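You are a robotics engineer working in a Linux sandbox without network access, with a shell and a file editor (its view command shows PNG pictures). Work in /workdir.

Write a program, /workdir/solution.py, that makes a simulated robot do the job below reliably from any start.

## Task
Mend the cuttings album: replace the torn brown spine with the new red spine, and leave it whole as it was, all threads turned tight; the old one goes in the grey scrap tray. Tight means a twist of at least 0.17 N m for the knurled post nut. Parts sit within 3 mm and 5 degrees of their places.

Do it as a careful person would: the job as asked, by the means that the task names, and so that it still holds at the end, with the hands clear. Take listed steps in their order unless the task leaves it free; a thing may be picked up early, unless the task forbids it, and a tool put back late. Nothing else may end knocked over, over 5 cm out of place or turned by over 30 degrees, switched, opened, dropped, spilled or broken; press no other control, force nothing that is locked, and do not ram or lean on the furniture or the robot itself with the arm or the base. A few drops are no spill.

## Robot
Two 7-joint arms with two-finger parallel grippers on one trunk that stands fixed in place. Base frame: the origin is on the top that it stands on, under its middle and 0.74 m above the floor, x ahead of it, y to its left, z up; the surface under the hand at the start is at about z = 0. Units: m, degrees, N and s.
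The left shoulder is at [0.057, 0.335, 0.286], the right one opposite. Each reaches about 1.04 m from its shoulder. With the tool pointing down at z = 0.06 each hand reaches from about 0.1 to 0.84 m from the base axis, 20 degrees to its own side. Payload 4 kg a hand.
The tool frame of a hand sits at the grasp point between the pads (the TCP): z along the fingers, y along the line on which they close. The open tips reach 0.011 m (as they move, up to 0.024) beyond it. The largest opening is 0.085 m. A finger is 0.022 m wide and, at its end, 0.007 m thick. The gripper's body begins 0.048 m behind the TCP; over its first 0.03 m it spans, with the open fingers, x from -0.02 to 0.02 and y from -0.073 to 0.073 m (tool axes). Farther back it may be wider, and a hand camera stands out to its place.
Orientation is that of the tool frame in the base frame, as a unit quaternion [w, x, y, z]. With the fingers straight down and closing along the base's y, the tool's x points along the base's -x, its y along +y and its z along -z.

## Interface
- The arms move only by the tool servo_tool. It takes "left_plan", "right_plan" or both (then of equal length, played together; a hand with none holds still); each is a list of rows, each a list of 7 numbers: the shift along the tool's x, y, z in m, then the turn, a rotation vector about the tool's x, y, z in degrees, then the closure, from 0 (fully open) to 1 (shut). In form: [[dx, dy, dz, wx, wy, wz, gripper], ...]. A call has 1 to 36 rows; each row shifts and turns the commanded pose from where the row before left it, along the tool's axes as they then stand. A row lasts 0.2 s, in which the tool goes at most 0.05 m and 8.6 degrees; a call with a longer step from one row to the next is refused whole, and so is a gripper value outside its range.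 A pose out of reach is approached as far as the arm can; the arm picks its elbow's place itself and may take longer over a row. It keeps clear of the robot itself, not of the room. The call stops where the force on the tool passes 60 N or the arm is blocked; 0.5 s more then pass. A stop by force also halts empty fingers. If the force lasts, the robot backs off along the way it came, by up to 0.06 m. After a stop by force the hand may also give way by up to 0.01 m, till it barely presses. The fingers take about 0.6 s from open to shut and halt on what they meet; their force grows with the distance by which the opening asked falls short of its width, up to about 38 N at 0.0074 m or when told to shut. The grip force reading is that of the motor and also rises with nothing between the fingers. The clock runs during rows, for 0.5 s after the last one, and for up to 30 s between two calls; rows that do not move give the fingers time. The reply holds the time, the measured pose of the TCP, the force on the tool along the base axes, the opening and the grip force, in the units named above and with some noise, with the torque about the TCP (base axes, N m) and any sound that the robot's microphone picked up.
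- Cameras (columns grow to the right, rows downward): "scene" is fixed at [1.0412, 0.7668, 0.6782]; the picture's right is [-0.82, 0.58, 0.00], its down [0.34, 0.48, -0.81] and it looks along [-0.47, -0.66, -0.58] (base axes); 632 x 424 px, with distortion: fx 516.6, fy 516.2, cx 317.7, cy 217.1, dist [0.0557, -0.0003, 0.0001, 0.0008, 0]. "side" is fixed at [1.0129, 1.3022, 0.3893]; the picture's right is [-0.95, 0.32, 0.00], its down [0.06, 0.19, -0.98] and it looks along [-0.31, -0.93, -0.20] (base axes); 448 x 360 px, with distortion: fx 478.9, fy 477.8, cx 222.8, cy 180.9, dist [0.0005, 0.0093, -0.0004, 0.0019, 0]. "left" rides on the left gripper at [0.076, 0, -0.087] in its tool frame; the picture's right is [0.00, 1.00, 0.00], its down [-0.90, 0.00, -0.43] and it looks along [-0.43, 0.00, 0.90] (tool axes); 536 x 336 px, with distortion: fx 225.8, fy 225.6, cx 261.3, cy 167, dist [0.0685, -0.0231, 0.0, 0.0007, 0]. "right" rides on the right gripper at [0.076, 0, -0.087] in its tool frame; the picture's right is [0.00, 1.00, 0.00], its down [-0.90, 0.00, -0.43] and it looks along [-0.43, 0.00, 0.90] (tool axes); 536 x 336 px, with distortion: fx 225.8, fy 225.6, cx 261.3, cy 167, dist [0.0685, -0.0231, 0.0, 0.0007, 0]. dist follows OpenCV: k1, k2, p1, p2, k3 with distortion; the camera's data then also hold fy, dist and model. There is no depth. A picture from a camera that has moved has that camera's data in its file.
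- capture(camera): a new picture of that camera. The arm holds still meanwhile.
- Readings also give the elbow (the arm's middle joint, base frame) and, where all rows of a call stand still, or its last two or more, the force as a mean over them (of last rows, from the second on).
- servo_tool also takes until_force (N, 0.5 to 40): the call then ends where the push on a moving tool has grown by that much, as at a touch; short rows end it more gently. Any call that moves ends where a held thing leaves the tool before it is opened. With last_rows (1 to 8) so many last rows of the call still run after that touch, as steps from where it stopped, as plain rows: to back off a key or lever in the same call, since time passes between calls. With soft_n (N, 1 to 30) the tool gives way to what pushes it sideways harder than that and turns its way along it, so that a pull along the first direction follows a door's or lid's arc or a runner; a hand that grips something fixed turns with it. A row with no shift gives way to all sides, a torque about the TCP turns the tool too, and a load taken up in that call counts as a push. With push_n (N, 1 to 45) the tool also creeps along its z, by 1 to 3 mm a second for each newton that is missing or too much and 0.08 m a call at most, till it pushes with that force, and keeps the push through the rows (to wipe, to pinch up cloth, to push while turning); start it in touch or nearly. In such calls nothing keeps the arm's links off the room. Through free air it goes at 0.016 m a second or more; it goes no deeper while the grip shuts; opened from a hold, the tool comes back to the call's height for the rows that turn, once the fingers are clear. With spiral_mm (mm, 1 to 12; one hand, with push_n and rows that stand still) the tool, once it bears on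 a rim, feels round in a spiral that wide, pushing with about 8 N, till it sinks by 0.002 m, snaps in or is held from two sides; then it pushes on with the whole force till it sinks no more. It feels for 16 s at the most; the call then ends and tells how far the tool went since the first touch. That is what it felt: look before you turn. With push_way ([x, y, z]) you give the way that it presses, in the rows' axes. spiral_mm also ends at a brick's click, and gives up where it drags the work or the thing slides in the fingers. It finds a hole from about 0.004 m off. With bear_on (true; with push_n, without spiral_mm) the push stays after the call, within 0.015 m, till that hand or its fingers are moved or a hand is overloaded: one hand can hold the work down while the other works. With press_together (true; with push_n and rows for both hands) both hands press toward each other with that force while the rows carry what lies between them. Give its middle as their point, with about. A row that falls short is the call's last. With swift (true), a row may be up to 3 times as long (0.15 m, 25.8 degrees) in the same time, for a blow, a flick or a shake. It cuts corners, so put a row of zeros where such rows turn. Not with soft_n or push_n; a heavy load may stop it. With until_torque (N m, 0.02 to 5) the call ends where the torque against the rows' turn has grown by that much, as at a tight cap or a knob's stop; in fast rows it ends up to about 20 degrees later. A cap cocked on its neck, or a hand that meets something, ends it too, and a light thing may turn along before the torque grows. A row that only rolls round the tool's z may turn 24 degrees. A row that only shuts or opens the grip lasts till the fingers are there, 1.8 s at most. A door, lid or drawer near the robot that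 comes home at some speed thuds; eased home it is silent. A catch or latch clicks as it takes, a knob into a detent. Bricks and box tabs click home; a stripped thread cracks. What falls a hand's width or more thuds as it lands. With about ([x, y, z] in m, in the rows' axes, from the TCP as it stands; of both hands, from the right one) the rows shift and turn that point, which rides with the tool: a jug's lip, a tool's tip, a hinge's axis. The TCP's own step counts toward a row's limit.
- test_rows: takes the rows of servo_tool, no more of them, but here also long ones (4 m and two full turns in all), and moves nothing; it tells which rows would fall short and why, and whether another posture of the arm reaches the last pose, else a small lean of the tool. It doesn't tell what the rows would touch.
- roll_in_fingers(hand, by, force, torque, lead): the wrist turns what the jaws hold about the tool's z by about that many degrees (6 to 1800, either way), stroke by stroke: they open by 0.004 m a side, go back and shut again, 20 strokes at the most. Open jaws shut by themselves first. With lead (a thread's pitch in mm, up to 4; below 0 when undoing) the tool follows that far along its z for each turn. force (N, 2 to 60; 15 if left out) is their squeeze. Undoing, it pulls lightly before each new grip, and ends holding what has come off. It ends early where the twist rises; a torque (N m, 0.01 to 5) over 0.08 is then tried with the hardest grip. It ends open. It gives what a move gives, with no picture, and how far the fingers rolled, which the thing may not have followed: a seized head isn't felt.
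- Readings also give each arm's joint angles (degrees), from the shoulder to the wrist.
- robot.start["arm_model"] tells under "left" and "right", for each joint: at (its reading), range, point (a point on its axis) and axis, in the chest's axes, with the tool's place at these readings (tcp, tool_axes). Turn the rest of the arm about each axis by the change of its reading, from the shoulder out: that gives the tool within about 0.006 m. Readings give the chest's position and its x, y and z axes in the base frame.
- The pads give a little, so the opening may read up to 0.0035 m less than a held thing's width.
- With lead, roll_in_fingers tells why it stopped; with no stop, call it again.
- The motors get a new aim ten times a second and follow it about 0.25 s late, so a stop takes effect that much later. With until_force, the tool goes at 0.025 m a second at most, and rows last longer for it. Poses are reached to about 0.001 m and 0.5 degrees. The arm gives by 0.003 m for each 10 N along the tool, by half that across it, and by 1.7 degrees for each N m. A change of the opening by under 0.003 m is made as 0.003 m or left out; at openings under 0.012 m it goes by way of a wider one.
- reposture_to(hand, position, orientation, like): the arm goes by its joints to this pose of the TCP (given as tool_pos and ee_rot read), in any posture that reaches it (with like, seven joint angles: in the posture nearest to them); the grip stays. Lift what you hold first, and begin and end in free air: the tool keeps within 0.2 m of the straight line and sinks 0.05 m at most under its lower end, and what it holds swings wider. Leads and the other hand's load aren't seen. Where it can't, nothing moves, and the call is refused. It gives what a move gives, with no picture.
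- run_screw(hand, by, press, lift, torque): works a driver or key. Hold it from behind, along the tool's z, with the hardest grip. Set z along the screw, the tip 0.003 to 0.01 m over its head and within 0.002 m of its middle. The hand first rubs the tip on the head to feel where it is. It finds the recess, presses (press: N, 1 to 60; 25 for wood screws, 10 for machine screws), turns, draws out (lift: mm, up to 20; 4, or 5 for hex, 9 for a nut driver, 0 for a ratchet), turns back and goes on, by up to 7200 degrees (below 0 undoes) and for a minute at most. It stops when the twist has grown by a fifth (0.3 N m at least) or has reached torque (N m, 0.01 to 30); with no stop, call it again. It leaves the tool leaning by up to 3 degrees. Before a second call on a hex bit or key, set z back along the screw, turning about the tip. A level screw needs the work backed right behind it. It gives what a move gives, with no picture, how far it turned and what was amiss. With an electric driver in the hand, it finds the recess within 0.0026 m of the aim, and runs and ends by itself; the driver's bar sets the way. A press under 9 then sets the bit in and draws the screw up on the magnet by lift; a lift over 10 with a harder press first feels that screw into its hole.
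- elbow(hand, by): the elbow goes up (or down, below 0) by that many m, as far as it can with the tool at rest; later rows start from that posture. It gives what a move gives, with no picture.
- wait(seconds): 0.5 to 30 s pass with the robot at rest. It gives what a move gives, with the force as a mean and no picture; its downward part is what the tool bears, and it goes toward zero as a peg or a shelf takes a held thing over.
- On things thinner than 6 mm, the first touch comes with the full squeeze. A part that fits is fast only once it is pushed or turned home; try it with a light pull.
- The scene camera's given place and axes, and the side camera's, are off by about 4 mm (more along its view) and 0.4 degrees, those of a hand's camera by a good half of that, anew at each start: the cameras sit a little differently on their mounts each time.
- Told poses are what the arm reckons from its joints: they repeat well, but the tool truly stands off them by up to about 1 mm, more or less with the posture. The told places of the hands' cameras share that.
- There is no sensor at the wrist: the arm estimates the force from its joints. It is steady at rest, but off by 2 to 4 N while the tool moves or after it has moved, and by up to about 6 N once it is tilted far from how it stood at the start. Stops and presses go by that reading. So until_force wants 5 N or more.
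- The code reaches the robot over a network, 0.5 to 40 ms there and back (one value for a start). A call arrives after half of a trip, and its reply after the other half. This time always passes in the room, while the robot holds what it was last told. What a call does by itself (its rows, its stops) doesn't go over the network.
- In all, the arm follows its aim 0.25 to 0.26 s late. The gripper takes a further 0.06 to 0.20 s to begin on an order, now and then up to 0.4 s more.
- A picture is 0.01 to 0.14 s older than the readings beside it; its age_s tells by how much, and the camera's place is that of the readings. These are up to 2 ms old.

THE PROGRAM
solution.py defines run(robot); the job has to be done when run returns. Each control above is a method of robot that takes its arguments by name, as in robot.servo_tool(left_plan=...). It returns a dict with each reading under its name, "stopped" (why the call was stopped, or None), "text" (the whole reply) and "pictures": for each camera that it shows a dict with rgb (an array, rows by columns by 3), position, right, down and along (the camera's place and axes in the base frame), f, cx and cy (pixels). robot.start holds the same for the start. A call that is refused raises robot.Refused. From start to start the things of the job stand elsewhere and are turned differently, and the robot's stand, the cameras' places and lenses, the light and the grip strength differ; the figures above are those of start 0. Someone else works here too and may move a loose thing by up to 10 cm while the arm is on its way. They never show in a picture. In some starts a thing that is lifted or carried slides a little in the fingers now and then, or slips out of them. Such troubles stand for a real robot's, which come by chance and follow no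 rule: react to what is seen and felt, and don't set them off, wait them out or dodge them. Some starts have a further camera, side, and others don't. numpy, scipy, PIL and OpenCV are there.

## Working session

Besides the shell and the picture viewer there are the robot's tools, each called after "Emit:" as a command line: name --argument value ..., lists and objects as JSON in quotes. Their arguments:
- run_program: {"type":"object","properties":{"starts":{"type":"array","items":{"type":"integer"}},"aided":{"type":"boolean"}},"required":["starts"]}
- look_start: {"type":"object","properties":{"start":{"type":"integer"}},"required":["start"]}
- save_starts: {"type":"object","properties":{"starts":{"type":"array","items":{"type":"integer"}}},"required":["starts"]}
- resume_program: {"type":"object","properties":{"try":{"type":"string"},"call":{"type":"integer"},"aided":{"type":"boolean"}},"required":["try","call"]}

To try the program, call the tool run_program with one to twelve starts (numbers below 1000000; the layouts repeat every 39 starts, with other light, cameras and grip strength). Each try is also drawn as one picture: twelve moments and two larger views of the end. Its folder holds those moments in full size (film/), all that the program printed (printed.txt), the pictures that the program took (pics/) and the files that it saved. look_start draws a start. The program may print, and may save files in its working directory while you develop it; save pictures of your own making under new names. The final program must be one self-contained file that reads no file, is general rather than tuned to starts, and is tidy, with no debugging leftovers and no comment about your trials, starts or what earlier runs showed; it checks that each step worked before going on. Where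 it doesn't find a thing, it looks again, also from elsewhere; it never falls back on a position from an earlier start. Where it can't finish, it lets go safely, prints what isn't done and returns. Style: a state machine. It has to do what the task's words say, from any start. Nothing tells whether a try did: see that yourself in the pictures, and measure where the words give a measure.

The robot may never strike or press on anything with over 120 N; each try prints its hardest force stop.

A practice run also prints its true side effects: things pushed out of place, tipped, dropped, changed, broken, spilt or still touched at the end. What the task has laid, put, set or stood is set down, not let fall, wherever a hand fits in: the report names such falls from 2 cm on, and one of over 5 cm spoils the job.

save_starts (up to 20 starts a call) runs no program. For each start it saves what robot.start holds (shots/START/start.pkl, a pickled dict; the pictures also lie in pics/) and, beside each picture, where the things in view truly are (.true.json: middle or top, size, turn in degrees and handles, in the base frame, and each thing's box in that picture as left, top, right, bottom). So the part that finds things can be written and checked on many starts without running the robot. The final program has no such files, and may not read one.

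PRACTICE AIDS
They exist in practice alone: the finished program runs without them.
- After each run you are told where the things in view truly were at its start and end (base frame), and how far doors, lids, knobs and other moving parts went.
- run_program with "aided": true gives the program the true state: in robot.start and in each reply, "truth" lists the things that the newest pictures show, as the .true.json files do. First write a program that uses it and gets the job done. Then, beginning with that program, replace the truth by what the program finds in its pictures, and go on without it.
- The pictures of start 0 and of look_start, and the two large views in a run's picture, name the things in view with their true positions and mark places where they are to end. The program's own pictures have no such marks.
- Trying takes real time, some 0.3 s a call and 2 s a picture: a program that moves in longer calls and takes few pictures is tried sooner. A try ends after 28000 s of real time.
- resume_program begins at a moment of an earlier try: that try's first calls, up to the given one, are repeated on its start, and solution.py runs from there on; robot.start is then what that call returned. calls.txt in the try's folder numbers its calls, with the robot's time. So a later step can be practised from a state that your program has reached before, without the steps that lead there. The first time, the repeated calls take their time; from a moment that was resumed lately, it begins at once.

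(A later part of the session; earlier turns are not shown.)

Emit:
run_program --starts '[101,108,112,76,77,80,92,109,111,78,104,114]' --aided true

```text
start 101: the program ran to its end; ended at 1297 s after 569 calls; force stops 0; side effects: none; picture: runs/020_start101/film.png
truly, at the start (base frame, m): green album block middle [0.621, -0.099, 0.03], turned 83.0 degrees; new red spine middle [0.479, 0.249, 0.007], turned 104.0 degrees; packing strip middle [0.687, -0.107, 0.043], turned 83.0 degrees; brass clamp bar middle [0.687, -0.107, 0.05], turned 83.0 degrees; knurled post nut middle [0.678, -0.181, 0.059], turned 83.0 degrees; knurled post nut middle [0.695, -0.032, 0.059], turned 83.0 degrees; torn brown spine middle [0.688, -0.107, 0.023], turned 83.0 degrees; grey scrap tray top [0.507, -0.429, 0.004], turned 80.0 degrees; album leaflet middle [0.26, -0.01, 0.133], turned 71.0 degrees; spine rest middle [0.521, 0.238, 0.018], turned 104.0 degrees; grey scrap tray middle [0.507, -0.429, 0.015], turned 80.0 degrees; red patch lead middle [0.394, 0.399, 0.003]; red patch plug middle [0.281, 0.383, 0.007], turned 90.0 degrees; red patch plug middle [0.281, 0.417, 0.007], turned 90.0 degrees
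truly, at the end (base frame, m): green album block middle [0.621, -0.098, 0.03], turned 83.0 degrees; new red spine middle [0.689, -0.107, 0.023], turned 83.0 degrees; packing strip middle [0.687, -0.106, 0.043], turned 83.0 degrees; brass clamp bar middle [0.687, -0.107, 0.05], turned 83.0 degrees; knurled post nut middle [0.677, -0.181, 0.059], turned -47.0 degrees; knurled post nut middle [0.696, -0.032, 0.059], turned -51.0 degrees; torn brown spine middle [0.515, -0.431, 0.008], turned 80.0 degrees; grey scrap tray top [0.507, -0.429, 0.004], turned 80.0 degrees; white patch lead middle [0.394, 0.46, 0.003]; white patch plug middle [0.281, 0.478, 0.007], turned 90.0 degrees; white patch plug middle [0.281, 0.444, 0.007], turned 90.0 degrees; red patch plug middle [0.281, 0.417, 0.007], turned 90.0 degrees; red patch lead middle [0.394, 0.399, 0.003]; red patch plug middle [0.281, 0.383, 0.007], turned 90.0 degrees; album leaflet middle [0.26, -0.01, 0.133], turned 71.0 degrees; grey scrap tray middle [0.507, -0.429, 0.015], turned 80.0 degrees
1297 The album is mended.

start 108: the program ran to its end; ended at 1233 s after 503 calls; force stops 0; side effects: none; picture: runs/020_start108/film.png
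truly, at the start (base frame, m): green album block middle [0.594, -0.071, 0.03], turned 105.0 degrees; new red spine middle [0.566, 0.226, 0.023], turned 48.0 degrees; packing strip middle [0.658, -0.054, 0.043], turned 105.0 degrees; brass clamp bar middle [0.658, -0.054, 0.05], turned 105.0 degrees; knurled post nut middle [0.678, -0.126, 0.059], turned 105.0 degrees; knurled post nut middle [0.638, 0.019, 0.059], turned 105.0 degrees; torn brown spine middle [0.66, -0.053, 0.023], turned 105.0 degrees; grey scrap tray top [0.516, -0.383, 0.004], turned 93.0 degrees; spine rest middle [0.516, 0.223, 0.018], turned 67.0 degrees; album leaflet middle [0.259, -0.019, 0.133], turned 72.0 degrees; grey scrap tray middle [0.516, -0.383, 0.015], turned 93.0 degrees; red patch lead middle [0.394, 0.4, 0.003]; red patch plug middle [0.281, 0.383, 0.007], turned 90.0 degrees; red patch plug middle [0.281, 0.417, 0.007], turned 90.0 degrees
truly, at the end (base frame, m): green album block middle [0.595, -0.072, 0.03], turned 105.0 degrees; new red spine middle [0.661, -0.055, 0.023], turned 105.0 degrees; packing strip middle [0.659, -0.055, 0.043], turned 105.0 degrees; brass clamp bar middle [0.659, -0.055, 0.05], turned 105.0 degrees; knurled post nut middle [0.678, -0.128, 0.059], turned -30.0 degrees; knurled post nut middle [0.64, 0.017, 0.059], turned -14.0 degrees; torn brown spine middle [0.528, -0.384, 0.008], turned 94.0 degrees; grey scrap tray top [0.516, -0.383, 0.004], turned 93.0 degrees; white patch lead middle [0.394, 0.46, 0.003]; white patch plug middle [0.281, 0.478, 0.007], turned 90.0 degrees; white patch plug middle [0.281, 0.444, 0.007], turned 90.0 degrees; red patch plug middle [0.281, 0.417, 0.007], turned 90.0 degrees; red patch lead middle [0.394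, 0.4, 0.003]; red patch plug middle [0.281, 0.383, 0.007], turned 90.0 degrees; album leaflet middle [0.259, -0.019, 0.133], turned 72.0 degrees; grey scrap tray middle [0.516, -0.383, 0.015], turned 93.0 degrees
1233 The album is mended.

start 112: the program ran to its end; ended at 1248 s after 528 calls; force stops 0; side effects: none; picture: runs/020_start112/film.png
truly, at the start (base frame, m): green album block middle [0.572, 0.038, 0.03], turned 88.0 degrees; new red spine middle [0.611, 0.335, 0.007], turned -88.0 degrees; packing strip middle [0.638, 0.036, 0.043], turned 88.0 degrees; brass clamp bar middle [0.638, 0.036, 0.05], turned 88.0 degrees; knurled post nut middle [0.635, -0.039, 0.059], turned 88.0 degrees; knurled post nut middle [0.641, 0.111, 0.059], turned 88.0 degrees; torn brown spine middle [0.64, 0.036, 0.023], turned 88.0 degrees; grey scrap tray top [0.546, -0.311, 0.004], turned 85.0 degrees; album leaflet middle [0.243, 0.001, 0.133], turned 71.0 degrees; spine rest middle [0.511, 0.347, 0.018], turned 68.0 degrees; grey scrap tray middle [0.546, -0.311, 0.015], turned 85.0 degrees; red patch lead middle [0.394, 0.5, 0.003]; red patch plug middle [0.281, 0.483, 0.007], turned 90.0 degrees
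truly, at the end (base frame, m): green album block middle [0.571, 0.037, 0.03], turned 87.0 degrees; new red spine middle [0.639, 0.034, 0.023], turned 88.0 degrees; packing strip middle [0.638, 0.033, 0.043], turned 87.0 degrees; brass clamp bar middle [0.638, 0.034, 0.05], turned 87.0 degrees; knurled post nut middle [0.634, -0.041, 0.059], turned -49.0 degrees; knurled post nut middle [0.641, 0.109, 0.059], turned -32.0 degrees; torn brown spine middle [0.553, -0.312, 0.008], turned 86.0 degrees; grey scrap tray top [0.546, -0.311, 0.004], turned 85.0 degrees; red patch lead middle [0.394, 0.5, 0.003]; red patch plug middle [0.281, 0.483, 0.007], turned 90.0 degrees; red patch plug middle [0.281, 0.517, 0.007], turned 90.0 degrees; white patch plug middle [0.281, 0.544, 0.007], turned 90.0 degrees; white patch lead middle [0.394, 0.56, 0.003]; white patch plug middle [0.281, 0.578, 0.007], turned 90.0 degrees; small yellow t-shirt middle [0.302, -0.503, 0.043], its own corners (two of the hem, then the upper outer ends) [[0.365, -0.515, 0.007], [0.286, -0.527, 0.007], [0.279, -0.435, 0.026], [0.357, -0.56, 0.006]], the middle of its top edge [0.211, -0.449, 0.006], 15% lying open; small linen hamper middle [0.305, -0.502, 0.045], turned 90.0 degrees
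1248 The album is mended.

start 76: the program ran to its end; ended at 1179 s after 467 calls; force stops 0; side effects: none; picture: runs/020_start76/film.png
truly, at the start (base frame, m): green album block middle [0.604, 0.004, 0.03], turned 85.0 degrees; new red spine middle [0.524, 0.293, 0.026], turned 103.0 degrees; packing strip middle [0.669, -0.001, 0.043], turned 85.0 degrees; brass clamp bar middle [0.669, -0.001, 0.05], turned 85.0 degrees; knurled post nut middle [0.663, -0.076, 0.059], turned 85.0 degrees; knurled post nut middle [0.676, 0.073, 0.059], turned 85.0 degrees; torn brown spine middle [0.671, -0.001, 0.023], turned 85.0 degrees; grey scrap tray top [0.555, -0.315, 0.004], turned 113.0 degrees; grey scrap tray middle [0.555, -0.315, 0.015], turned 113.0 degrees; spine rest middle [0.522, 0.293, 0.018], turned 103.0 degrees; album leaflet middle [0.233, -0.02, 0.133], turned 81.0 degrees; small yellow t-shirt middle [0.302, -0.503, 0.043], its own corners (two of the hem, then the upper outer ends) [[0.365, -0.515, 0.007], [0.286, -0.527, 0.007], [0.279, -0.435, 0.026], [0.357, -0.56, 0.006]], the middle of its top edge [0.211, -0.449, 0.006], 15% lying open; small linen hamper middle [0.305, -0.502, 0.045], turned 90.0 degrees
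truly, at the end (base frame, m): green album block middle [0.604, 0.004, 0.03], turned 85.0 degrees; new red spine middle [0.671, -0.003, 0.023], turned 85.0 degrees; packing strip middle [0.67, -0.003, 0.043], turned 85.0 degrees; brass clamp bar middle [0.67, -0.003, 0.05], turned 85.0 degrees; knurled post nut middle [0.663, -0.077, 0.059], turned -52.0 degrees; knurled post nut middle [0.677, 0.073, 0.059], turned -35.0 degrees; torn brown spine middle [0.561, -0.315, 0.008], turned 113.0 degrees; grey scrap tray top [0.555, -0.315, 0.004], turned 113.0 degrees; red patch lead middle [0.394, 0.5, 0.003]; red patch plug middle [0.281, 0.483, 0.007], turned 90.0 degrees; red patch plug middle [0.281, 0.517, 0.007], turned 90.0 degrees; white patch plug middle [0.281, 0.544, 0.007], turned 90.0 degrees; white patch lead middle [0.394, 0.56, 0.003]; white patch plug middle [0.281, 0.578, 0.007], turned 90.0 degrees; small yellow t-shirt middle [0.302, -0.503, 0.043], its own corners (two of the hem, then the upper outer ends) [[0.365, -0.515, 0.007], [0.286, -0.527, 0.007], [0.279, -0.435, 0.026], [0.357, -0.56, 0.006]], the middle of its top edge [0.211, -0.449, 0.006], 15% lying open; album leaflet middle [0.233, -0.02, 0.133], turned 81.0 degrees
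1179 The album is mended.

start 77: the program ran to its end; ended at 1215 s after 521 calls; force stops 0; side effects: none; picture: runs/020_start77/film.png
truly, at the start (base frame, m): green album block middle [0.561, -0.046, 0.03], turned 105.0 degrees; new red spine middle [0.508, 0.256, 0.026], turned 101.0 degrees; packing strip middle [0.625, -0.028, 0.043], turned 105.0 degrees; brass clamp bar middle [0.624, -0.028, 0.05], turned 105.0 degrees; knurled post nut middle [0.644, -0.101, 0.059], turned 105.0 degrees; knurled post nut middle [0.605, 0.044, 0.059], turned 105.0 degrees; torn brown spine middle [0.626, -0.028, 0.023], turned 105.0 degrees; grey scrap tray top [0.487, -0.348, 0.004], turned 94.0 degrees; grey scrap tray middle [0.487, -0.348, 0.015], turned 94.0 degrees; small yellow t-shirt middle [0.302, -0.553, 0.043], its own corners (two of the hem, then the upper outer ends) [[0.365, -0.565, 0.007], [0.286, -0.577, 0.007], [0.279, -0.485, 0.026], [0.357, -0.61, 0.006]], the middle of its top edge [0.211, -0.499, 0.006], 15% lying open; small linen hamper middle [0.305, -0.552, 0.045], turned 90.0 degrees; spine rest middle [0.506, 0.256, 0.018], turned 101.0 degrees; album leaflet middle [0.239, -0.045, 0.133], turned 73.0 degrees
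truly, at the end (base frame, m): green album block middle [0.562, -0.045, 0.03], turned 105.0 degrees; new red spine middle [0.627, -0.027, 0.023], turned 105.0 degrees; packing strip middle [0.625, -0.028, 0.043], turned 105.0 degrees; brass clamp bar middle [0.626, -0.028, 0.05], turned 105.0 degrees; knurled post nut middle [0.645, -0.1, 0.059], turned -30.0 degrees; knurled post nut middle [0.605, 0.045, 0.059], turned -14.0 degrees; torn brown spine middle [0.499, -0.349, 0.008], turned 94.0 degrees; grey scrap tray top [0.487, -0.348, 0.004], turned 94.0 degrees; white patch lead middle [0.394, 0.51, 0.003]; white patch plug middle [0.281, 0.494, 0.007], turned 90.0 degrees; white patch plug middle [0.281, 0.528, 0.007], turned 90.0 degrees; red patch plug middle [0.281, 0.467, 0.007], turned 90.0 degrees; red patch lead middle [0.394, 0.45, 0.003]; red patch plug middle [0.281, 0.433, 0.007], turned 90.0 degrees; album leaflet middle [0.239, -0.045, 0.133], turned 73.0 degrees; grey scrap tray middle [0.487, -0.348, 0.015], turned 94.0 degrees
1215 The album is mended.

start 80: the program ran to its end; ended at 1233 s after 536 calls; force stops 0; side effects: none; picture: runs/020_start80/film.png
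truly, at the start (base frame, m): green album block middle [0.527, 0.115, 0.03], turned 56.0 degrees; new red spine middle [0.594, 0.467, 0.004], turned -89.0 degrees; packing strip middle [0.581, 0.078, 0.043], turned 56.0 degrees; brass clamp bar middle [0.581, 0.078, 0.05], turned 56.0 degrees; knurled post nut middle [0.539, 0.016, 0.059], turned 56.0 degrees; knurled post nut middle [0.624, 0.14, 0.059], turned 56.0 degrees; torn brown spine middle [0.583, 0.077, 0.023], turned 56.0 degrees; grey scrap tray top [0.506, -0.212, 0.004], turned 82.0 degrees; grey scrap tray middle [0.506, -0.212, 0.015], turned 82.0 degrees; small yellow t-shirt middle [0.302, -0.403, 0.043], its own corners (two of the hem, then the upper outer ends) [[0.364, -0.415, 0.007], [0.285, -0.428, 0.007], [0.278, -0.335, 0.026], [0.357, -0.46, 0.006]], the middle of its top edge [0.211, -0.349, 0.006], 15% lying open; small linen hamper middle [0.305, -0.402, 0.045], turned 90.0 degrees; spine rest middle [0.461, 0.407, 0.018], turned 78.0 degrees; album leaflet middle [0.242, 0.228, 0.133], turned 84.0 degrees; red patch lead middle [0.394, 0.599, 0.003]; red patch plug middle [0.281, 0.583, 0.007], turned 90.0 degrees
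truly, at the end (base frame, m): green album block middle [0.527, 0.114, 0.03], turned 56.0 degrees; new red spine middle [0.583, 0.076, 0.023], turned 56.0 degrees; packing strip middle [0.582, 0.078, 0.043], turned 56.0 degrees; brass clamp bar middle [0.582, 0.078, 0.05], turned 56.0 degrees; knurled post nut middle [0.54, 0.015, 0.059], turned -80.0 degrees; knurled post nut middle [0.624, 0.139, 0.059], turned -63.0 degrees; torn brown spine middle [0.513, -0.216, 0.008], turned 83.0 degrees; grey scrap tray top [0.506, -0.212, 0.004], turned 82.0 degrees; small yellow t-shirt middle [0.302, -0.403, 0.043], its own corners (two of the hem, then the upper outer ends) [[0.364, -0.415, 0.007], [0.285, -0.428, 0.007], [0.278, -0.335, 0.026], [0.357, -0.46, 0.006]], the middle of its top edge [0.211, -0.349, 0.006], 15% lying open; small linen hamper middle [0.305, -0.402, 0.045], turned 90.0 degrees; red patch plug middle [0.281, 0.583, 0.007], turned 90.0 degrees; red patch lead middle [0.394, 0.599, 0.003]; spine rest middle [0.461, 0.407, 0.018], turned 78.0 degrees; red patch plug middle [0.281, 0.617, 0.007], turned 90.0 degrees; white patch plug middle [0.281, 0.644, 0.007], turned 90.0 degrees; white patch lead middle [0.394, 0.66, 0.003]
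1233 The album is mended.

start 92: the program ran to its end; ended at 1271 s after 576 calls; force stops 0; side effects: none; picture: runs/020_start92/film.png
truly, at the start (base frame, m): green album block middle [0.496, -0.093, 0.03], turned 73.0 degrees; new red spine middle [0.565, 0.264, 0.007], turned -97.0 degrees; packing strip middle [0.559, -0.112, 0.043], turned 73.0 degrees; brass clamp bar middle [0.559, -0.112, 0.05], turned 73.0 degrees; knurled post nut middle [0.537, -0.184, 0.059], turned 73.0 degrees; knurled post nut middle [0.581, -0.04, 0.059], turned 73.0 degrees; torn brown spine middle [0.561, -0.113, 0.023], turned 73.0 degrees; grey scrap tray top [0.498, -0.415, 0.004], turned 95.0 degrees; grey scrap tray middle [0.498, -0.415, 0.015], turned 95.0 degrees; spine rest middle [0.509, 0.198, 0.018], turned 85.0 degrees; small yellow t-shirt middle [0.302, -0.603, 0.043], its own corners (two of the hem, then the upper outer ends) [[0.365, -0.615, 0.007], [0.286, -0.627, 0.007], [0.279, -0.535, 0.026], [0.357, -0.66, 0.006]], the middle of its top edge [0.211, -0.549, 0.006], 15% lying open; small linen hamper middle [0.305, -0.602, 0.045], turned 90.0 degrees; album leaflet middle [0.19, 0.01, 0.133], turned 99.0 degrees
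truly, at the end (base frame, m): green album block middle [0.493, -0.099, 0.03], turned 73.0 degrees; new red spine middle [0.557, -0.119, 0.023], turned 73.0 degrees; packing strip middle [0.555, -0.118, 0.043], turned 73.0 degrees; brass clamp bar middle [0.556, -0.118, 0.05], turned 73.0 degrees; knurled post nut middle [0.534, -0.19, 0.059], turned -80.0 degrees; knurled post nut middle [0.578, -0.046, 0.059], turned -47.0 degrees; torn brown spine middle [0.505, -0.416, 0.008], turned 94.0 degrees; grey scrap tray top [0.498, -0.415, 0.004], turned 95.0 degrees; white patch lead middle [0.394, 0.46, 0.003]; white patch plug middle [0.281, 0.478, 0.007], turned 90.0 degrees; white patch plug middle [0.281, 0.444, 0.007], turned 90.0 degrees; red patch plug middle [0.281, 0.417, 0.007], turned 90.0 degrees; red patch lead middle [0.394, 0.4, 0.003]; red patch plug middle [0.281, 0.383, 0.007], turned 90.0 degrees; album leaflet middle [0.19, 0.01, 0.133], turned 99.0 degrees; grey scrap tray middle [0.498, -0.415, 0.015], turned 95.0 degrees
truly, parts that move: blue mailer right front ear turns from 90 (shut) to 0 (open) degrees: -0 at the start, -0 to -0 on the way, -0 at the end
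1271 The album is mended.

start 109: the program ran to its end; ended at 1307 s after 575 calls; force stops 0; side effects: none; picture: runs/020_start109/film.png
truly, at the start (base frame, m): green album block middle [0.571, -0.074, 0.03], turned 117.0 degrees; new red spine middle [0.562, 0.261, 0.007], turned -84.0 degrees; packing strip middle [0.63, -0.044, 0.043], turned 117.0 degrees; brass clamp bar middle [0.63, -0.044, 0.05], turned 117.0 degrees; knurled post nut middle [0.665, -0.111, 0.059], turned 117.0 degrees; knurled post nut middle [0.596, 0.023, 0.059], turned 117.0 degrees; torn brown spine middle [0.632, -0.043, 0.023], turned 117.0 degrees; grey scrap tray top [0.519, -0.421, 0.004], turned 92.0 degrees; spine rest middle [0.516, 0.245, 0.018], turned 95.0 degrees; album leaflet middle [0.219, -0.035, 0.133], turned 102.0 degrees; grey scrap tray middle [0.519, -0.421, 0.015], turned 92.0 degrees; red patch lead middle [0.394, 0.399, 0.003]; red patch plug middle [0.281, 0.383, 0.007], turned 90.0 degrees; red patch plug middle [0.281, 0.417, 0.007], turned 90.0 degrees
truly, at the end (base frame, m): green album block middle [0.573, -0.074, 0.03], turned 117.0 degrees; new red spine middle [0.633, -0.044, 0.023], turned 117.0 degrees; packing strip middle [0.632, -0.045, 0.043], turned 117.0 degrees; brass clamp bar middle [0.632, -0.044, 0.05], turned 117.0 degrees; knurled post nut middle [0.666, -0.111, 0.059], turned -8.0 degrees; knurled post nut middle [0.597, 0.023, 0.059], turned -5.0 degrees; torn brown spine middle [0.527, -0.421, 0.008], turned 92.0 degrees; grey scrap tray top [0.519, -0.421, 0.004], turned 92.0 degrees; white patch lead middle [0.394, 0.46, 0.003]; white patch plug middle [0.281, 0.478, 0.007], turned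 90.0 degrees; white patch plug middle [0.281, 0.444, 0.007], turned 90.0 degrees; red patch plug middle [0.281, 0.417, 0.007], turned 90.0 degrees; red patch lead middle [0.394, 0.399, 0.003]; red patch plug middle [0.281, 0.383, 0.007], turned 90.0 degrees; album leaflet middle [0.219, -0.035, 0.133], turned 102.0 degrees; grey scrap tray middle [0.519, -0.421, 0.015], turned 92.0 degrees
1307 The album is mended.

start 111: the program ran to its end; ended at 1243 s after 533 calls; force stops 0; side effects: none; picture: runs/020_start111/film.png
truly, at the start (base frame, m): green album block middle [0.503, 0.017, 0.03], turned 66.0 degrees; new red spine middle [0.534, 0.411, 0.007], turned -90.0 degrees; packing strip middle [0.563, -0.01, 0.043], turned 66.0 degrees; brass clamp bar middle [0.563, -0.01, 0.05], turned 66.0 degrees; knurled post nut middle [0.533, -0.079, 0.059], turned 66.0 degrees; knurled post nut middle [0.594, 0.058, 0.059], turned 66.0 degrees; torn brown spine middle [0.565, -0.011, 0.023], turned 66.0 degrees; grey scrap tray top [0.511, -0.323, 0.004], turned 82.0 degrees; spine rest middle [0.479, 0.326, 0.018], turned 85.0 degrees; grey scrap tray middle [0.511, -0.323, 0.015], turned 82.0 degrees; album leaflet middle [0.184, -0.04, 0.133], turned 94.0 degrees; small yellow t-shirt middle [0.302, -0.503, 0.043], its own corners (two of the hem, then the upper outer ends) [[0.365, -0.515, 0.007], [0.286, -0.527, 0.007], [0.279, -0.435, 0.026], [0.357, -0.56, 0.006]], the middle of its top edge [0.211, -0.449, 0.006], 15% lying open; red patch lead middle [0.394, 0.5, 0.003]; small linen hamper middle [0.305, -0.502, 0.045], turned 90.0 degrees; red patch plug middle [0.281, 0.483, 0.007], turned 90.0 degrees
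truly, at the end (base frame, m): green album block middle [0.504, 0.017, 0.03], turned 66.0 degrees; new red spine middle [0.566, -0.01, 0.023], turned 66.0 degrees; packing strip middle [0.565, -0.01, 0.043], turned 66.0 degrees; brass clamp bar middle [0.564, -0.01, 0.05], turned 66.0 degrees; knurled post nut middle [0.534, -0.078, 0.059], turned -54.0 degrees; knurled post nut middle [0.595, 0.058, 0.059], turned -66.0 degrees; torn brown spine middle [0.52, -0.326, 0.008], turned 82.0 degrees; grey scrap tray top [0.511, -0.323, 0.004], turned 82.0 degrees; red patch lead middle [0.394, 0.5, 0.003]; red patch plug middle [0.281, 0.483, 0.007], turned 90.0 degrees; red patch plug middle [0.281, 0.517, 0.007], turned 90.0 degrees; white patch plug middle [0.281, 0.544, 0.007], turned 90.0 degrees; white patch lead middle [0.394, 0.56, 0.003]; white patch plug middle [0.281, 0.578, 0.007], turned 90.0 degrees; small yellow t-shirt middle [0.302, -0.503, 0.043], its own corners (two of the hem, then the upper outer ends) [[0.365, -0.515, 0.007], [0.286, -0.527, 0.007], [0.279, -0.435, 0.026], [0.357, -0.56, 0.006]], the middle of its top edge [0.211, -0.449, 0.006], 15% lying open; album leaflet middle [0.184, -0.04, 0.133], turned 94.0 degrees
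1243 The album is mended.

start 78: the program ran to its end; ended at 1188 s after 507 calls; force stops 0; side effects: none; picture: runs/020_start78/film.png
truly, at the start (base frame, m): green album block middle [0.567, 0.106, 0.03], turned 105.0 degrees; new red spine middle [0.589, 0.431, 0.023], turned 108.0 degrees; packing strip middle [0.631, 0.124, 0.043], turned 105.0 degrees; brass clamp bar middle [0.631, 0.124, 0.05], turned 105.0 degrees; knurled post nut middle [0.651, 0.052, 0.059], turned 105.0 degrees; knurled post nut middle [0.611, 0.196, 0.059], turned 105.0 degrees; torn brown spine middle [0.633, 0.124, 0.023], turned 105.0 degrees; grey scrap tray top [0.546, -0.223, 0.004], turned 105.0 degrees; grey scrap tray middle [0.546, -0.223, 0.015], turned 105.0 degrees; album leaflet middle [0.21, 0.008, 0.133], turned 86.0 degrees; spine rest middle [0.527, 0.399, 0.018], turned 84.0 degrees; small yellow t-shirt middle [0.302, -0.403, 0.043], its own corners (two of the hem, then the upper outer ends) [[0.365, -0.415, 0.007], [0.286, -0.427, 0.007], [0.279, -0.335, 0.026], [0.357, -0.46, 0.006]], the middle of its top edge [0.211, -0.349, 0.006], 15% lying open; small linen hamper middle [0.305, -0.402, 0.045], turned 90.0 degrees
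truly, at the end (base frame, m): green album block middle [0.568, 0.107, 0.03], turned 106.0 degrees; new red spine middle [0.633, 0.125, 0.023], turned 106.0 degrees; packing strip middle [0.632, 0.124, 0.043], turned 106.0 degrees; brass clamp bar middle [0.631, 0.125, 0.05], turned 106.0 degrees; knurled post nut middle [0.652, 0.052, 0.059], turned -15.0 degrees; knurled post nut middle [0.611, 0.197, 0.059], turned -26.0 degrees; torn brown spine middle [0.552, -0.222, 0.008], turned 104.0 degrees; grey scrap tray top [0.546, -0.223, 0.004], turned 105.0 degrees; small yellow t-shirt middle [0.302, -0.403, 0.043], its own corners (two of the hem, then the upper outer ends) [[0.365, -0.415, 0.007], [0.286, -0.427, 0.007], [0.279, -0.335, 0.026], [0.357, -0.46, 0.006]], the middle of its top edge [0.211, -0.349, 0.006], 15% lying open; small linen hamper middle [0.305, -0.402, 0.045], turned 90.0 degrees; red patch plug middle [0.281, 0.583, 0.007], turned 90.0 degrees; red patch lead middle [0.394, 0.6, 0.003]; red patch plug middle [0.281, 0.617, 0.007], turned 90.0 degrees; white patch plug middle [0.281, 0.644, 0.007], turned 90.0 degrees; white patch lead middle [0.394, 0.66, 0.003]; spine rest middle [0.527, 0.399, 0.018], turned 84.0 degrees
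truly, parts that move: blue mailer right front ear turns from 90 (shut) to 0 (open) degrees: -0 at the start, -0 to -0 on the way, -0 at the end
1188 The album is mended.

start 104: the program ran to its end; ended at 1213 s after 507 calls; force stops 0; side effects: none; picture: runs/020_start104/film.png
truly, at the start (base frame, m): green album block middle [0.592, 0.131, 0.03], turned 73.0 degrees; new red spine middle [0.549, 0.492, 0.023], turned 99.0 degrees; packing strip middle [0.655, 0.111, 0.043], turned 73.0 degrees; brass clamp bar middle [0.655, 0.111, 0.05], turned 73.0 degrees; knurled post nut middle [0.632, 0.039, 0.059], turned 73.0 degrees; knurled post nut middle [0.677, 0.183, 0.059], turned 73.0 degrees; torn brown spine middle [0.656, 0.11, 0.023], turned 73.0 degrees; grey scrap tray top [0.535, -0.183, 0.004], turned 102.0 degrees; album leaflet middle [0.262, 0.148, 0.133], turned 93.0 degrees; spine rest middle [0.479, 0.451, 0.018], turned 69.0 degrees; grey scrap tray middle [0.535, -0.183, 0.015], turned 102.0 degrees; small yellow t-shirt middle [0.302, -0.403, 0.043], its own corners (two of the hem, then the upper outer ends) [[0.364, -0.415, 0.007], [0.285, -0.428, 0.007], [0.278, -0.335, 0.026], [0.357, -0.46, 0.006]], the middle of its top edge [0.211, -0.349, 0.006], 15% lying open; small linen hamper middle [0.305, -0.402, 0.045], turned 90.0 degrees
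truly, at the end (base frame, m): green album block middle [0.593, 0.131, 0.03], turned 73.0 degrees; new red spine middle [0.657, 0.111, 0.023], turned 73.0 degrees; packing strip middle [0.656, 0.113, 0.043], turned 73.0 degrees; brass clamp bar middle [0.656, 0.112, 0.05], turned 73.0 degrees; knurled post nut middle [0.634, 0.041, 0.059], turned -61.0 degrees; knurled post nut middle [0.678, 0.184, 0.059], turned -61.0 degrees; torn brown spine middle [0.533, -0.185, 0.008], turned 103.0 degrees; grey scrap tray top [0.535, -0.183, 0.004], turned 102.0 degrees; small yellow t-shirt middle [0.302, -0.403, 0.043], its own corners (two of the hem, then the upper outer ends) [[0.364, -0.415, 0.007], [0.285, -0.428, 0.007], [0.278, -0.335, 0.026], [0.357, -0.46, 0.006]], the middle of its top edge [0.211, -0.349, 0.006], 15% lying open; small linen hamper middle [0.305, -0.402, 0.045], turned 90.0 degrees; red patch plug middle [0.281, 0.583, 0.007], turned 90.0 degrees; spine rest middle [0.479, 0.451, 0.018], turned 69.0 degrees; red patch lead middle [0.394, 0.599, 0.003]; red patch plug middle [0.281, 0.617, 0.007], turned 90.0 degrees; white patch plug middle [0.281, 0.644, 0.007], turned 90.0 degrees; white patch lead middle [0.394, 0.66, 0.003]
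truly, parts that move: blue mailer right front ear turns from 90 (shut) to 0 (open) degrees: -0 at the start, -0 to -0 on the way, -0 at the end; blue mailer front wall turns from 90 (shut) to 0 (open) degrees: 0 at the start, 0 to 0 on the way, 0 at the end; blue mailer left front ear turns from 90 (shut) to 0 (open) degrees: -0 at the start, -0 to -0 on the way, -0 at the end
1212 The album is mended.

start 114: the program ran to its end; ended at 1271 s after 544 calls; force stops 0; side effects: none; picture: runs/020_start114/film.png
truly, at the start (base frame, m): green album block middle [0.547, -0.004, 0.03], turned 82.0 degrees; new red spine middle [0.433, 0.348, 0.022], turned -99.0 degrees; packing strip middle [0.612, -0.013, 0.043], turned 82.0 degrees; brass clamp bar middle [0.612, -0.013, 0.05], turned 82.0 degrees; knurled post nut middle [0.601, -0.087, 0.059], turned 82.0 degrees; knurled post nut middle [0.623, 0.061, 0.059], turned 82.0 degrees; torn brown spine middle [0.614, -0.013, 0.023], turned 82.0 degrees; grey scrap tray top [0.501, -0.325, 0.004], turned 93.0 degrees; grey scrap tray middle [0.501, -0.325, 0.015], turned 93.0 degrees; album leaflet middle [0.182, -0.026, 0.133], turned 87.0 degrees; spine rest middle [0.46, 0.347, 0.018], turned 79.0 degrees; small yellow t-shirt middle [0.252, -0.503, 0.043], its own corners (two of the hem, then the upper outer ends) [[0.315, -0.515, 0.007], [0.236, -0.528, 0.007], [0.229, -0.435, 0.026], [0.307, -0.56, 0.006]], the middle of its top edge [0.161, -0.449, 0.006], 15% lying open; small linen hamper middle [0.255, -0.502, 0.045], turned 90.0 degrees
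truly, at the end (base frame, m): green album block middle [0.547, -0.005, 0.03], turned 82.0 degrees; new red spine middle [0.614, -0.015, 0.023], turned 81.0 degrees; packing strip middle [0.613, -0.015, 0.043], turned 81.0 degrees; brass clamp bar middle [0.613, -0.015, 0.05], turned 81.0 degrees; knurled post nut middle [0.601, -0.088, 0.059], turned -48.0 degrees; knurled post nut middle [0.623, 0.06, 0.059], turned -40.0 degrees; torn brown spine middle [0.508, -0.326, 0.008], turned 93.0 degrees; grey scrap tray top [0.501, -0.325, 0.004], turned 93.0 degrees; red patch lead middle [0.344, 0.5, 0.003]; white patch lead middle [0.344, 0.56, 0.003]; red patch plug middle [0.231, 0.517, 0.007], turned 90.0 degrees; red patch plug middle [0.231, 0.483, 0.007], turned 90.0 degrees; white patch plug middle [0.231, 0.544, 0.007], turned 90.0 degrees; white patch plug middle [0.231, 0.578, 0.007], turned 90.0 degrees; small yellow t-shirt middle [0.252, -0.503, 0.043], its own corners (two of the hem, then the upper outer ends) [[0.315, -0.515, 0.007], [0.236, -0.528, 0.007], [0.229, -0.435, 0.026], [0.307, -0.56, 0.006]], the middle of its top edge [0.161, -0.449, 0.006], 15% lying open; spine rest middle [0.46, 0.347, 0.018], turned 79.0 degrees
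truly, parts that move: blue mailer right front ear turns from 90 (shut) to 0 (open) degrees: -0 at the start, -0 to -0 on the way, -0 at the end
506 Trouble while taking the post nuts off: the post nut slipped out of the fingers.
1271 The album is mended.
```

```bash
cd /workdir && python3 dev/sum.py '020*' | cut -c1-260; cat dev/sum.py
```

```text
020_start101 plan 12 idF 0 idT 4 heldF 0 lowF 0 snd 0 rolls -910 -730 -360o -751 -720 -540o 300 790 810T 300 820 785T
020_start104 plan 10 idF 0 idT 5 heldF 0 lowF 0 snd 0 rolls -751 -720 -540o -751 -720 -540o 300 800 810T 300 800 824T
020_start108 plan 10 idF 0 idT 5 heldF 0 lowF 0 snd 0 rolls -751 -720 -530o -751 -720 -540o 300 800 866 2T 300 800 810T
020_start109 plan 13 idF 0 idT 5 heldF 0 lowF 0 snd 0 rolls -930 -720 -360o -741 -720 -540o 300 820 800T 300 800 810T
020_start111 plan 11 idF 0 idT 5 heldF 0 lowF 0 snd 0 rolls -930 -720 -360o -750 -720 -540o 300 820 784T 300 810 810T
020_start112 plan 11 idF 0 idT 5 heldF 0 lowF 0 snd 0 rolls -930 -720 -360o -741 -720 -540o 300 820 784T 300 800 810T
020_start114 plan 13 idF 0 idT 7 heldF 0 lowF 0 snd 0 rolls -751 -720 -540o -741 -720 -540o 300 810 784T 300 800 865 1T
       506.0 #123 PRINT Trouble while taking the post nuts off: the post nut slipped out of the fingers.
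020_start76 plan 10 idF 0 idT 4 heldF 0 lowF 0 snd 0 rolls -920 -720 -360o -920 -720 -360o 300 800 697 69T 300 810 810T
020_start77 plan 10 idF 0 idT 5 heldF 0 lowF 0 snd 0 rolls -751 -720 -540o -940 -720 -360o 300 810 785T 300 800 810T
020_start78 plan 10 idF 0 idT 5 heldF 0 lowF 0 snd 0 rolls -940 -720 -360o -751 -720 -540o 300 820 784T 300 800 810T
020_start80 plan 11 idF 0 idT 5 heldF 0 lowF 0 snd 0 rolls -761 -720 -530o -760 -720 -540o 300 810 784T 300 820 784T
020_start92 plan 11 idF 0 idT 4 heldF 0 lowF 1 snd 0 rolls -740 -720 -540o -781 -720 -540o 300 810 784T 300 850 758T
import sys,glob,re,os
for d in sorted(glob.glob('/workdir/runs/'+sys.argv[1])):
    L=open(d+'/log.txt').read().split('\n'); out=[]
    n=lambda s:sum(bool(re.search(s,l)) for l in L)
    rolls=[re.search(r'roll_ \w (\S+) (.*?) z',l) for l in L if ' roll_ ' in l]
    print(os.path.basename(d),'plan',n('  plan '),'idF',n('identify .* False'),'idT',n('identify .* True'),'heldF',n('held .* False'),'lowF',n('lowered False'),'snd',n('SOUND'),'rolls',' '.join('%d%s'%(float(r[1]),'T' if 'rose to the torque' in r[2] else 'o' if 'come off' in r[2] else '?' if r[2].strip() else '') for r in rolls))
    for l in L:
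        if 'SOUND' in l or ('PRINT' in l and 'mended' not in l) or 'Error' in l: print('     ',re.sub(r'\s+',' ',l)[:150])
```

View /workdir/runs/020_start101/film.png

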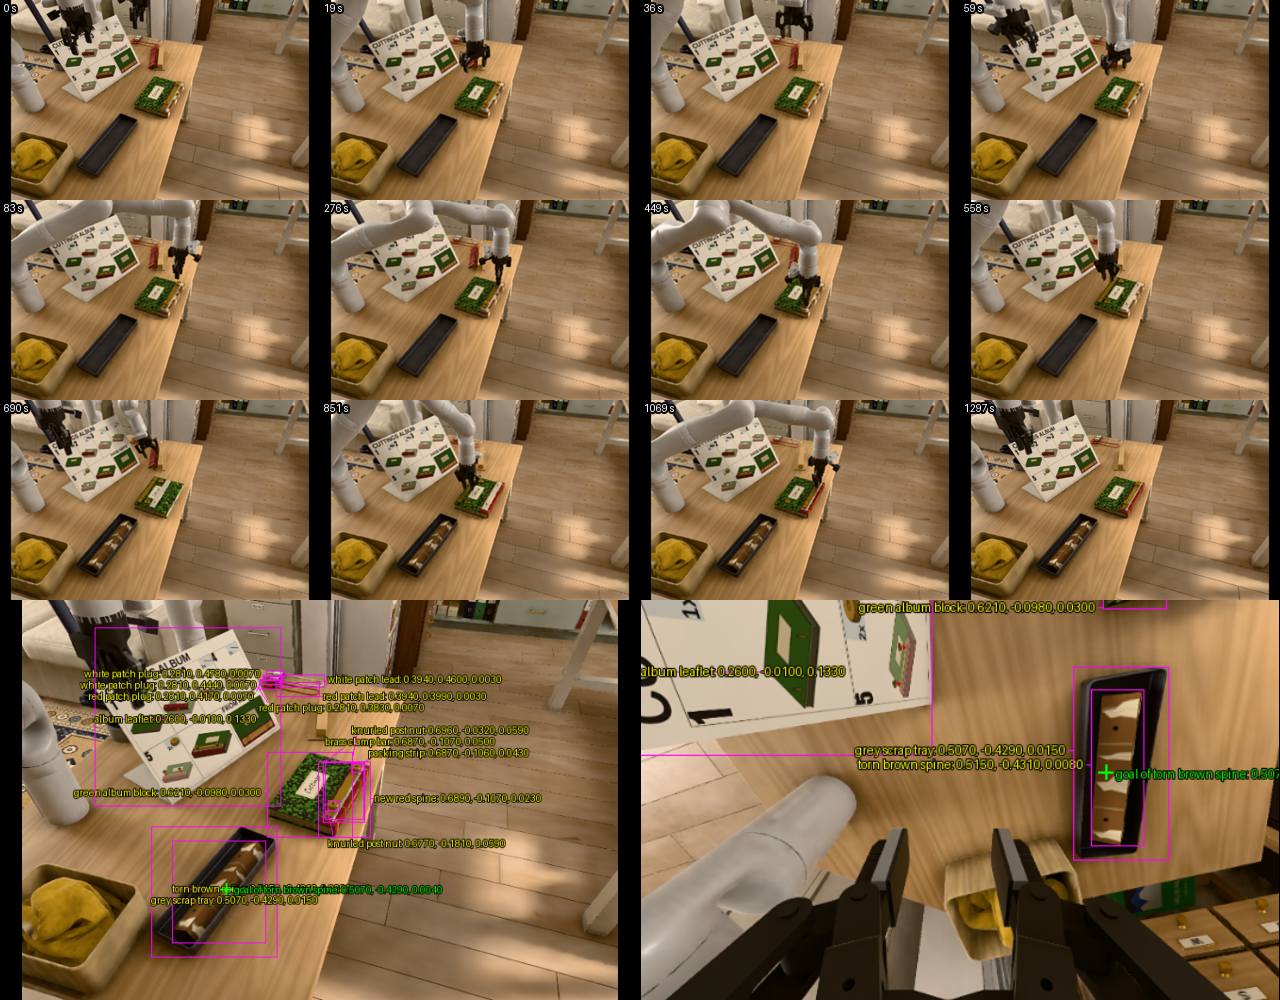

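```bash
cd /workdir && grep -av "fit[0-9]" runs/020_start92/log.txt | sed -n '/FIT_SPINE/,/FIT_BAR/p' | cut -c1-200; cat dev/tr.py
```

```text
 617.1 #237 FIT_SPINE
 630.2 #247   identify red spine True loose 577.6 262.1 17.9 y-97.1 p-0.1 r-39.6 cpu23
 630.2 #247   plan red spine left (180, 0, 0)
 658.4 #256    servo l  stopped in row 15 (left hand): the force on the tool changed by as muc z33.8 w60.5 F [-0.1, 1.8, 1.3] J3,7 -8 86
 660.8 #258   around red spine 0.2 -1.3 2.5 y-0.1 p0.1 r0.1
 669.4 #262   held red spine True 0.3 -4.9 -11.3 y-179.5 p1.2 r-20.4 w47.5
 676.4 #269   held red spine True 0.1 -4.9 -11.2 y-179.6 p1.0 r-20.7 w47.5
 680.5 #272    servo l  stopped in row 6 (left hand): the force on the tool changed by as much z74.7 w47.2 F [0.4, 2.0, 0.7] J3,7 6 48
 680.5 #272   lowered True 0.6 -0.3 -1.0 y0.1 p0.2 r-0.2
 680.5 #272   release red spine park
 682.7 #274 FIT_SPINE
 682.7 #274   plan red spine left (0, 0, 0)
 701.0 #289   around red spine 0.5 0.2 0.5 y0.0 p-0.2 r0.3
 705.2 #293   held red spine True -0.7 1.8 -14.9 y0.1 p0.3 r-0.3 w43.6
 716.9 #304   held red spine True -0.3 2.4 -15.8 y0.2 p-0.7 r-0.1 w43.6
 722.9 #311   held red spine True -0.3 2.5 -15.8 y0.3 p-0.7 r-0.0 w43.6
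 726.6 #317   held red spine True -0.3 2.5 -15.8 y0.2 p-0.7 r0.1 w43.6
 729.6 #322   held red spine True -0.2 2.4 -15.9 y0.3 p-0.6 r-0.1 w43.6
 733.2 #328   held red spine True -0.3 2.5 -15.8 y0.3 p-0.7 r0.0 w43.6
 740.5 #333   lowered True -0.5 0.5 -0.6 y-0.0 p-0.7 r0.1
 740.5 #333   release red spine seat
 743.5 #336 FIT_STRIP
 743.5 #336   plan packing strip left (0, 0, 0)
 751.6 #345   around packing strip -0.1 0.2 -0.3 y0.0 p0.2 r0.1
 757.5 #349   held packing strip True 0.8 0.1 -19.3 y0.0 p0.5 r-0.2 w25.9
 762.1 #356   held packing strip True 0.8 0.1 -19.1 y0.1 p0.6 r-0.3 w25.9
 768.5 #361    servo l  stopped in row 14 (left hand): the force on the tool changed by as muc z65.7 w25.9 F [-0.8, 2.2, 0.6] J3,7 -11 60
 768.5 #361   lowered True -0.4 -0.5 0.6 y0.0 p0.2 r0.3
 768.5 #361   release packing strip seat
 770.7 #364 FIT_BAR
import sys,glob,re
d=glob.glob('/workdir/runs/'+sys.argv[1])[0]; a,b=float(sys.argv[2]),float(sys.argv[3]); lim=float(sys.argv[4]) if len(sys.argv)>4 else .55
for l in open(d+'/log.txt'):
    try: t=float(l[:7])
    except: continue
    m=re.search(r'fit\d+ \w+ \w+ (\d\.\d\d)',l)
    if a<=t<=b and not(m and float(m[1])<lim) and 'release' not in l: print(re.sub(r'\s+',' ',l.replace('stopped in row','row').replace('the force on the tool changed by as muc','force'))[:135])
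```

```bash
cd /workdir && grep -av "fit[0-9]" runs/020_start114/log.txt | sed -n '1,/LIFT_BAR/p' | cut -c1-200;  grep -av "fit[0-9]" runs/020_start109/log.txt | sed -n '/FIT_SPINE/,/FIT_STRIP/p' | cut -c1-200
```

```text
   0.0 #0 SURVEY
  29.7 #27   calibrated right 0.2 0.4 0.9 y0.1 p0.1 r0.2 | album 612.2 -14.2 0.0 y81.6 p0.0 r0.0
  59.2 #50   calibrated left 0.2 -2.1 0.8 y0.0 p-0.0 r0.2 | album 611.8 -13.8 0.0 y81.6 p0.0 r0.0
  59.2 #50 UNDO_NUTS
  59.2 #50   plan post nut left (45, 0, 0)
  73.1 #63   around post nut -0.0 0.5 0.4 y0.2 p-0.3 r0.0
 142.1 #64    roll_ l -751.0  z82.1 w36.4 F [-1.1, -1.2, -1.4] J3,7 36 -163
 215.4 #69    roll_ l -720.0  z83.5 w36.4 F [-0.5, -3.6, -1.8] J3,7 35 -164
 268.6 #73    roll_ l -540.0 it has come off its thread and is still held z89.5 w24.1 F [1.4, -2.4, -2.3] J3,7 35 -163
 271.7 #77   held post nut True 0.4 0.1 -16.6 y-45.0 p0.0 r0.0 w24.1
 285.5 #89   held post nut True 1.3 -0.4 -18.3 y-45.0 p0.0 r0.0 w24.1
 288.8 #92   lowered True 0.1 0.4 -2.8 y0.0 p0.4 r0.3
 288.8 #92   release post nut park
 291.2 #95   plan post nut left (30, 0, 0)
 300.6 #105   around post nut 0.4 0.3 -0.2 y0.1 p-0.3 r0.3
 369.4 #106    roll_ l -741.0  z81.3 w37.1 F [-0.6, -3.4, -0.5] J3,7 22 -161
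 441.9 #111    roll_ l -720.0  z84.0 w36.4 F [1.5, -1.9, -1.4] J3,7 25 -161
 498.0 #116    roll_ l -540.0 it has come off its thread and is still held z90.9 w24.1 F [0.6, -1.8, -1.6] J3,7 24 -161
 501.1 #120   held post nut True 0.5 0.3 -18.0 y-30.0 p0.0 r0.0 w24.1
 506.0 #123    servo l  stopped in row 5 (left hand): the held thing left the tool; the comman z104.1 w17.3 F [1.5, -3.9, -2.8] J3,7 5 -66
 506.0 #123 PRINT Trouble while taking the post nuts off: the post nut slipped out of the fingers.
 506.0 #123 RECOVER
 506.0 #123   release post nut lost
 517.1 #134   identify album True loose 611.9 -13.8 0.0 y81.7 p0.0 r0.0 cpu4
 525.9 #143   identify post nut True loose 566.6 -86.1 42.3 y178.4 p-0.7 r-1.4 cpu4
 525.9 #143 UNDO_NUTS
 525.9 #143   plan post nut left (345, 0, 0.004)
 534.9 #152   around post nut 0.2 0.1 -0.7 y0.1 p-0.2 r0.1
 540.3 #156   held post nut True -5.0 -0.3 -14.6 y15.0 p0.0 r0.0 w24.8
 549.5 #166   held post nut True -4.5 -0.1 -14.9 y15.0 p0.0 r0.0 w24.8
 552.2 #168   lowered True -0.4 -0.5 0.3 y-0.6 p0.1 r-0.1
 552.2 #168   release post nut park
 554.9 #171 LIFT_BAR
 625.9 #235 FIT_SPINE
 640.5 #246   identify red spine True loose 574.3 262.1 18.4 y-83.8 p0.2 r-39.5 cpu24
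 640.5 #246   plan red spine left (180, 0, 0)
 678.8 #261    servo l  stopped in row 15 (left hand): the force on the tool changed by as muc z33.7 w59.5 F [1.1, -0.4, 2.7] J3,7 -9 76
 681.5 #263    servo l  stopped in row 4 (left hand): the force on the tool changed by as much z34.5 w54.0 F [0.5, -0.6, 2.6] J3,7 -9 76
 683.2 #264   plan red spine left (180, 0, 0.04)
 692.0 #272    servo l  stopped in row 15 (left hand): the force on the tool changed by as muc z33.7 w60.0 F [1.0, -1.3, 1.7] J3,7 -9 78
 694.5 #274    servo l  stopped in row 4 (left hand): the force on the tool changed by as much z34.4 w53.5 F [1.2, -0.4, -0.4] J3,7 -9 79
 696.0 #275   plan red spine left (180, 0, -0.04)
 707.3 #284    servo l  stopped in row 14 (left hand): the force on the tool changed by as muc z32.8 w60.0 F [1.8, -0.8, 1.0] J3,7 -10 72
 709.6 #286   around red spine -0.5 -1.1 2.8 y0.1 p0.2 r0.6
 719.4 #290   held red spine True 39.0 -4.6 -10.3 y-179.8 p0.2 r-19.2 w47.5
 725.4 #296   held red spine True 38.8 -4.5 -10.0 y-179.8 p0.0 r-20.0 w47.3
 729.6 #299    servo l  stopped in row 7 (left hand): the force on the tool changed by as much z74.4 w47.3 F [1.5, 1.1, 2.3] J3,7 14 12
 729.6 #299   lowered True -0.6 -0.4 -0.3 y-0.2 p0.0 r-0.0
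 729.6 #299   release red spine park
 731.8 #301 FIT_SPINE
 731.8 #301   plan red spine right (0, 0, 0)
 758.8 #319   around red spine 0.3 0.4 -0.2 y-0.1 p0.0 r0.3
 762.8 #323   held red spine True -0.5 2.1 -15.6 y0.3 p-0.9 r-0.1 w43.7
 775.2 #335   held red spine True -0.1 2.3 -15.8 y0.3 p-0.7 r-0.1 w43.7
 781.5 #342   held red spine True -0.2 2.2 -15.8 y0.2 p-0.7 r-0.1 w43.7
 784.5 #347   held red spine True -0.4 2.3 -15.7 y0.2 p-0.8 r-0.0 w43.7
 788.2 #353   held red spine True -0.4 2.2 -15.7 y0.2 p-0.7 r-0.2 w43.7
 792.7 #360   held red spine True -0.1 2.2 -15.8 y0.1 p-0.7 r-0.1 w43.7
 796.5 #366   held red spine True -0.1 2.2 -15.8 y0.2 p-0.7 r-0.1 w43.7
 803.6 #371   lowered True -0.4 -0.0 -1.0 y0.0 p-0.7 r0.4
 803.6 #371   release red spine seat
 806.3 #374 FIT_STRIP
```

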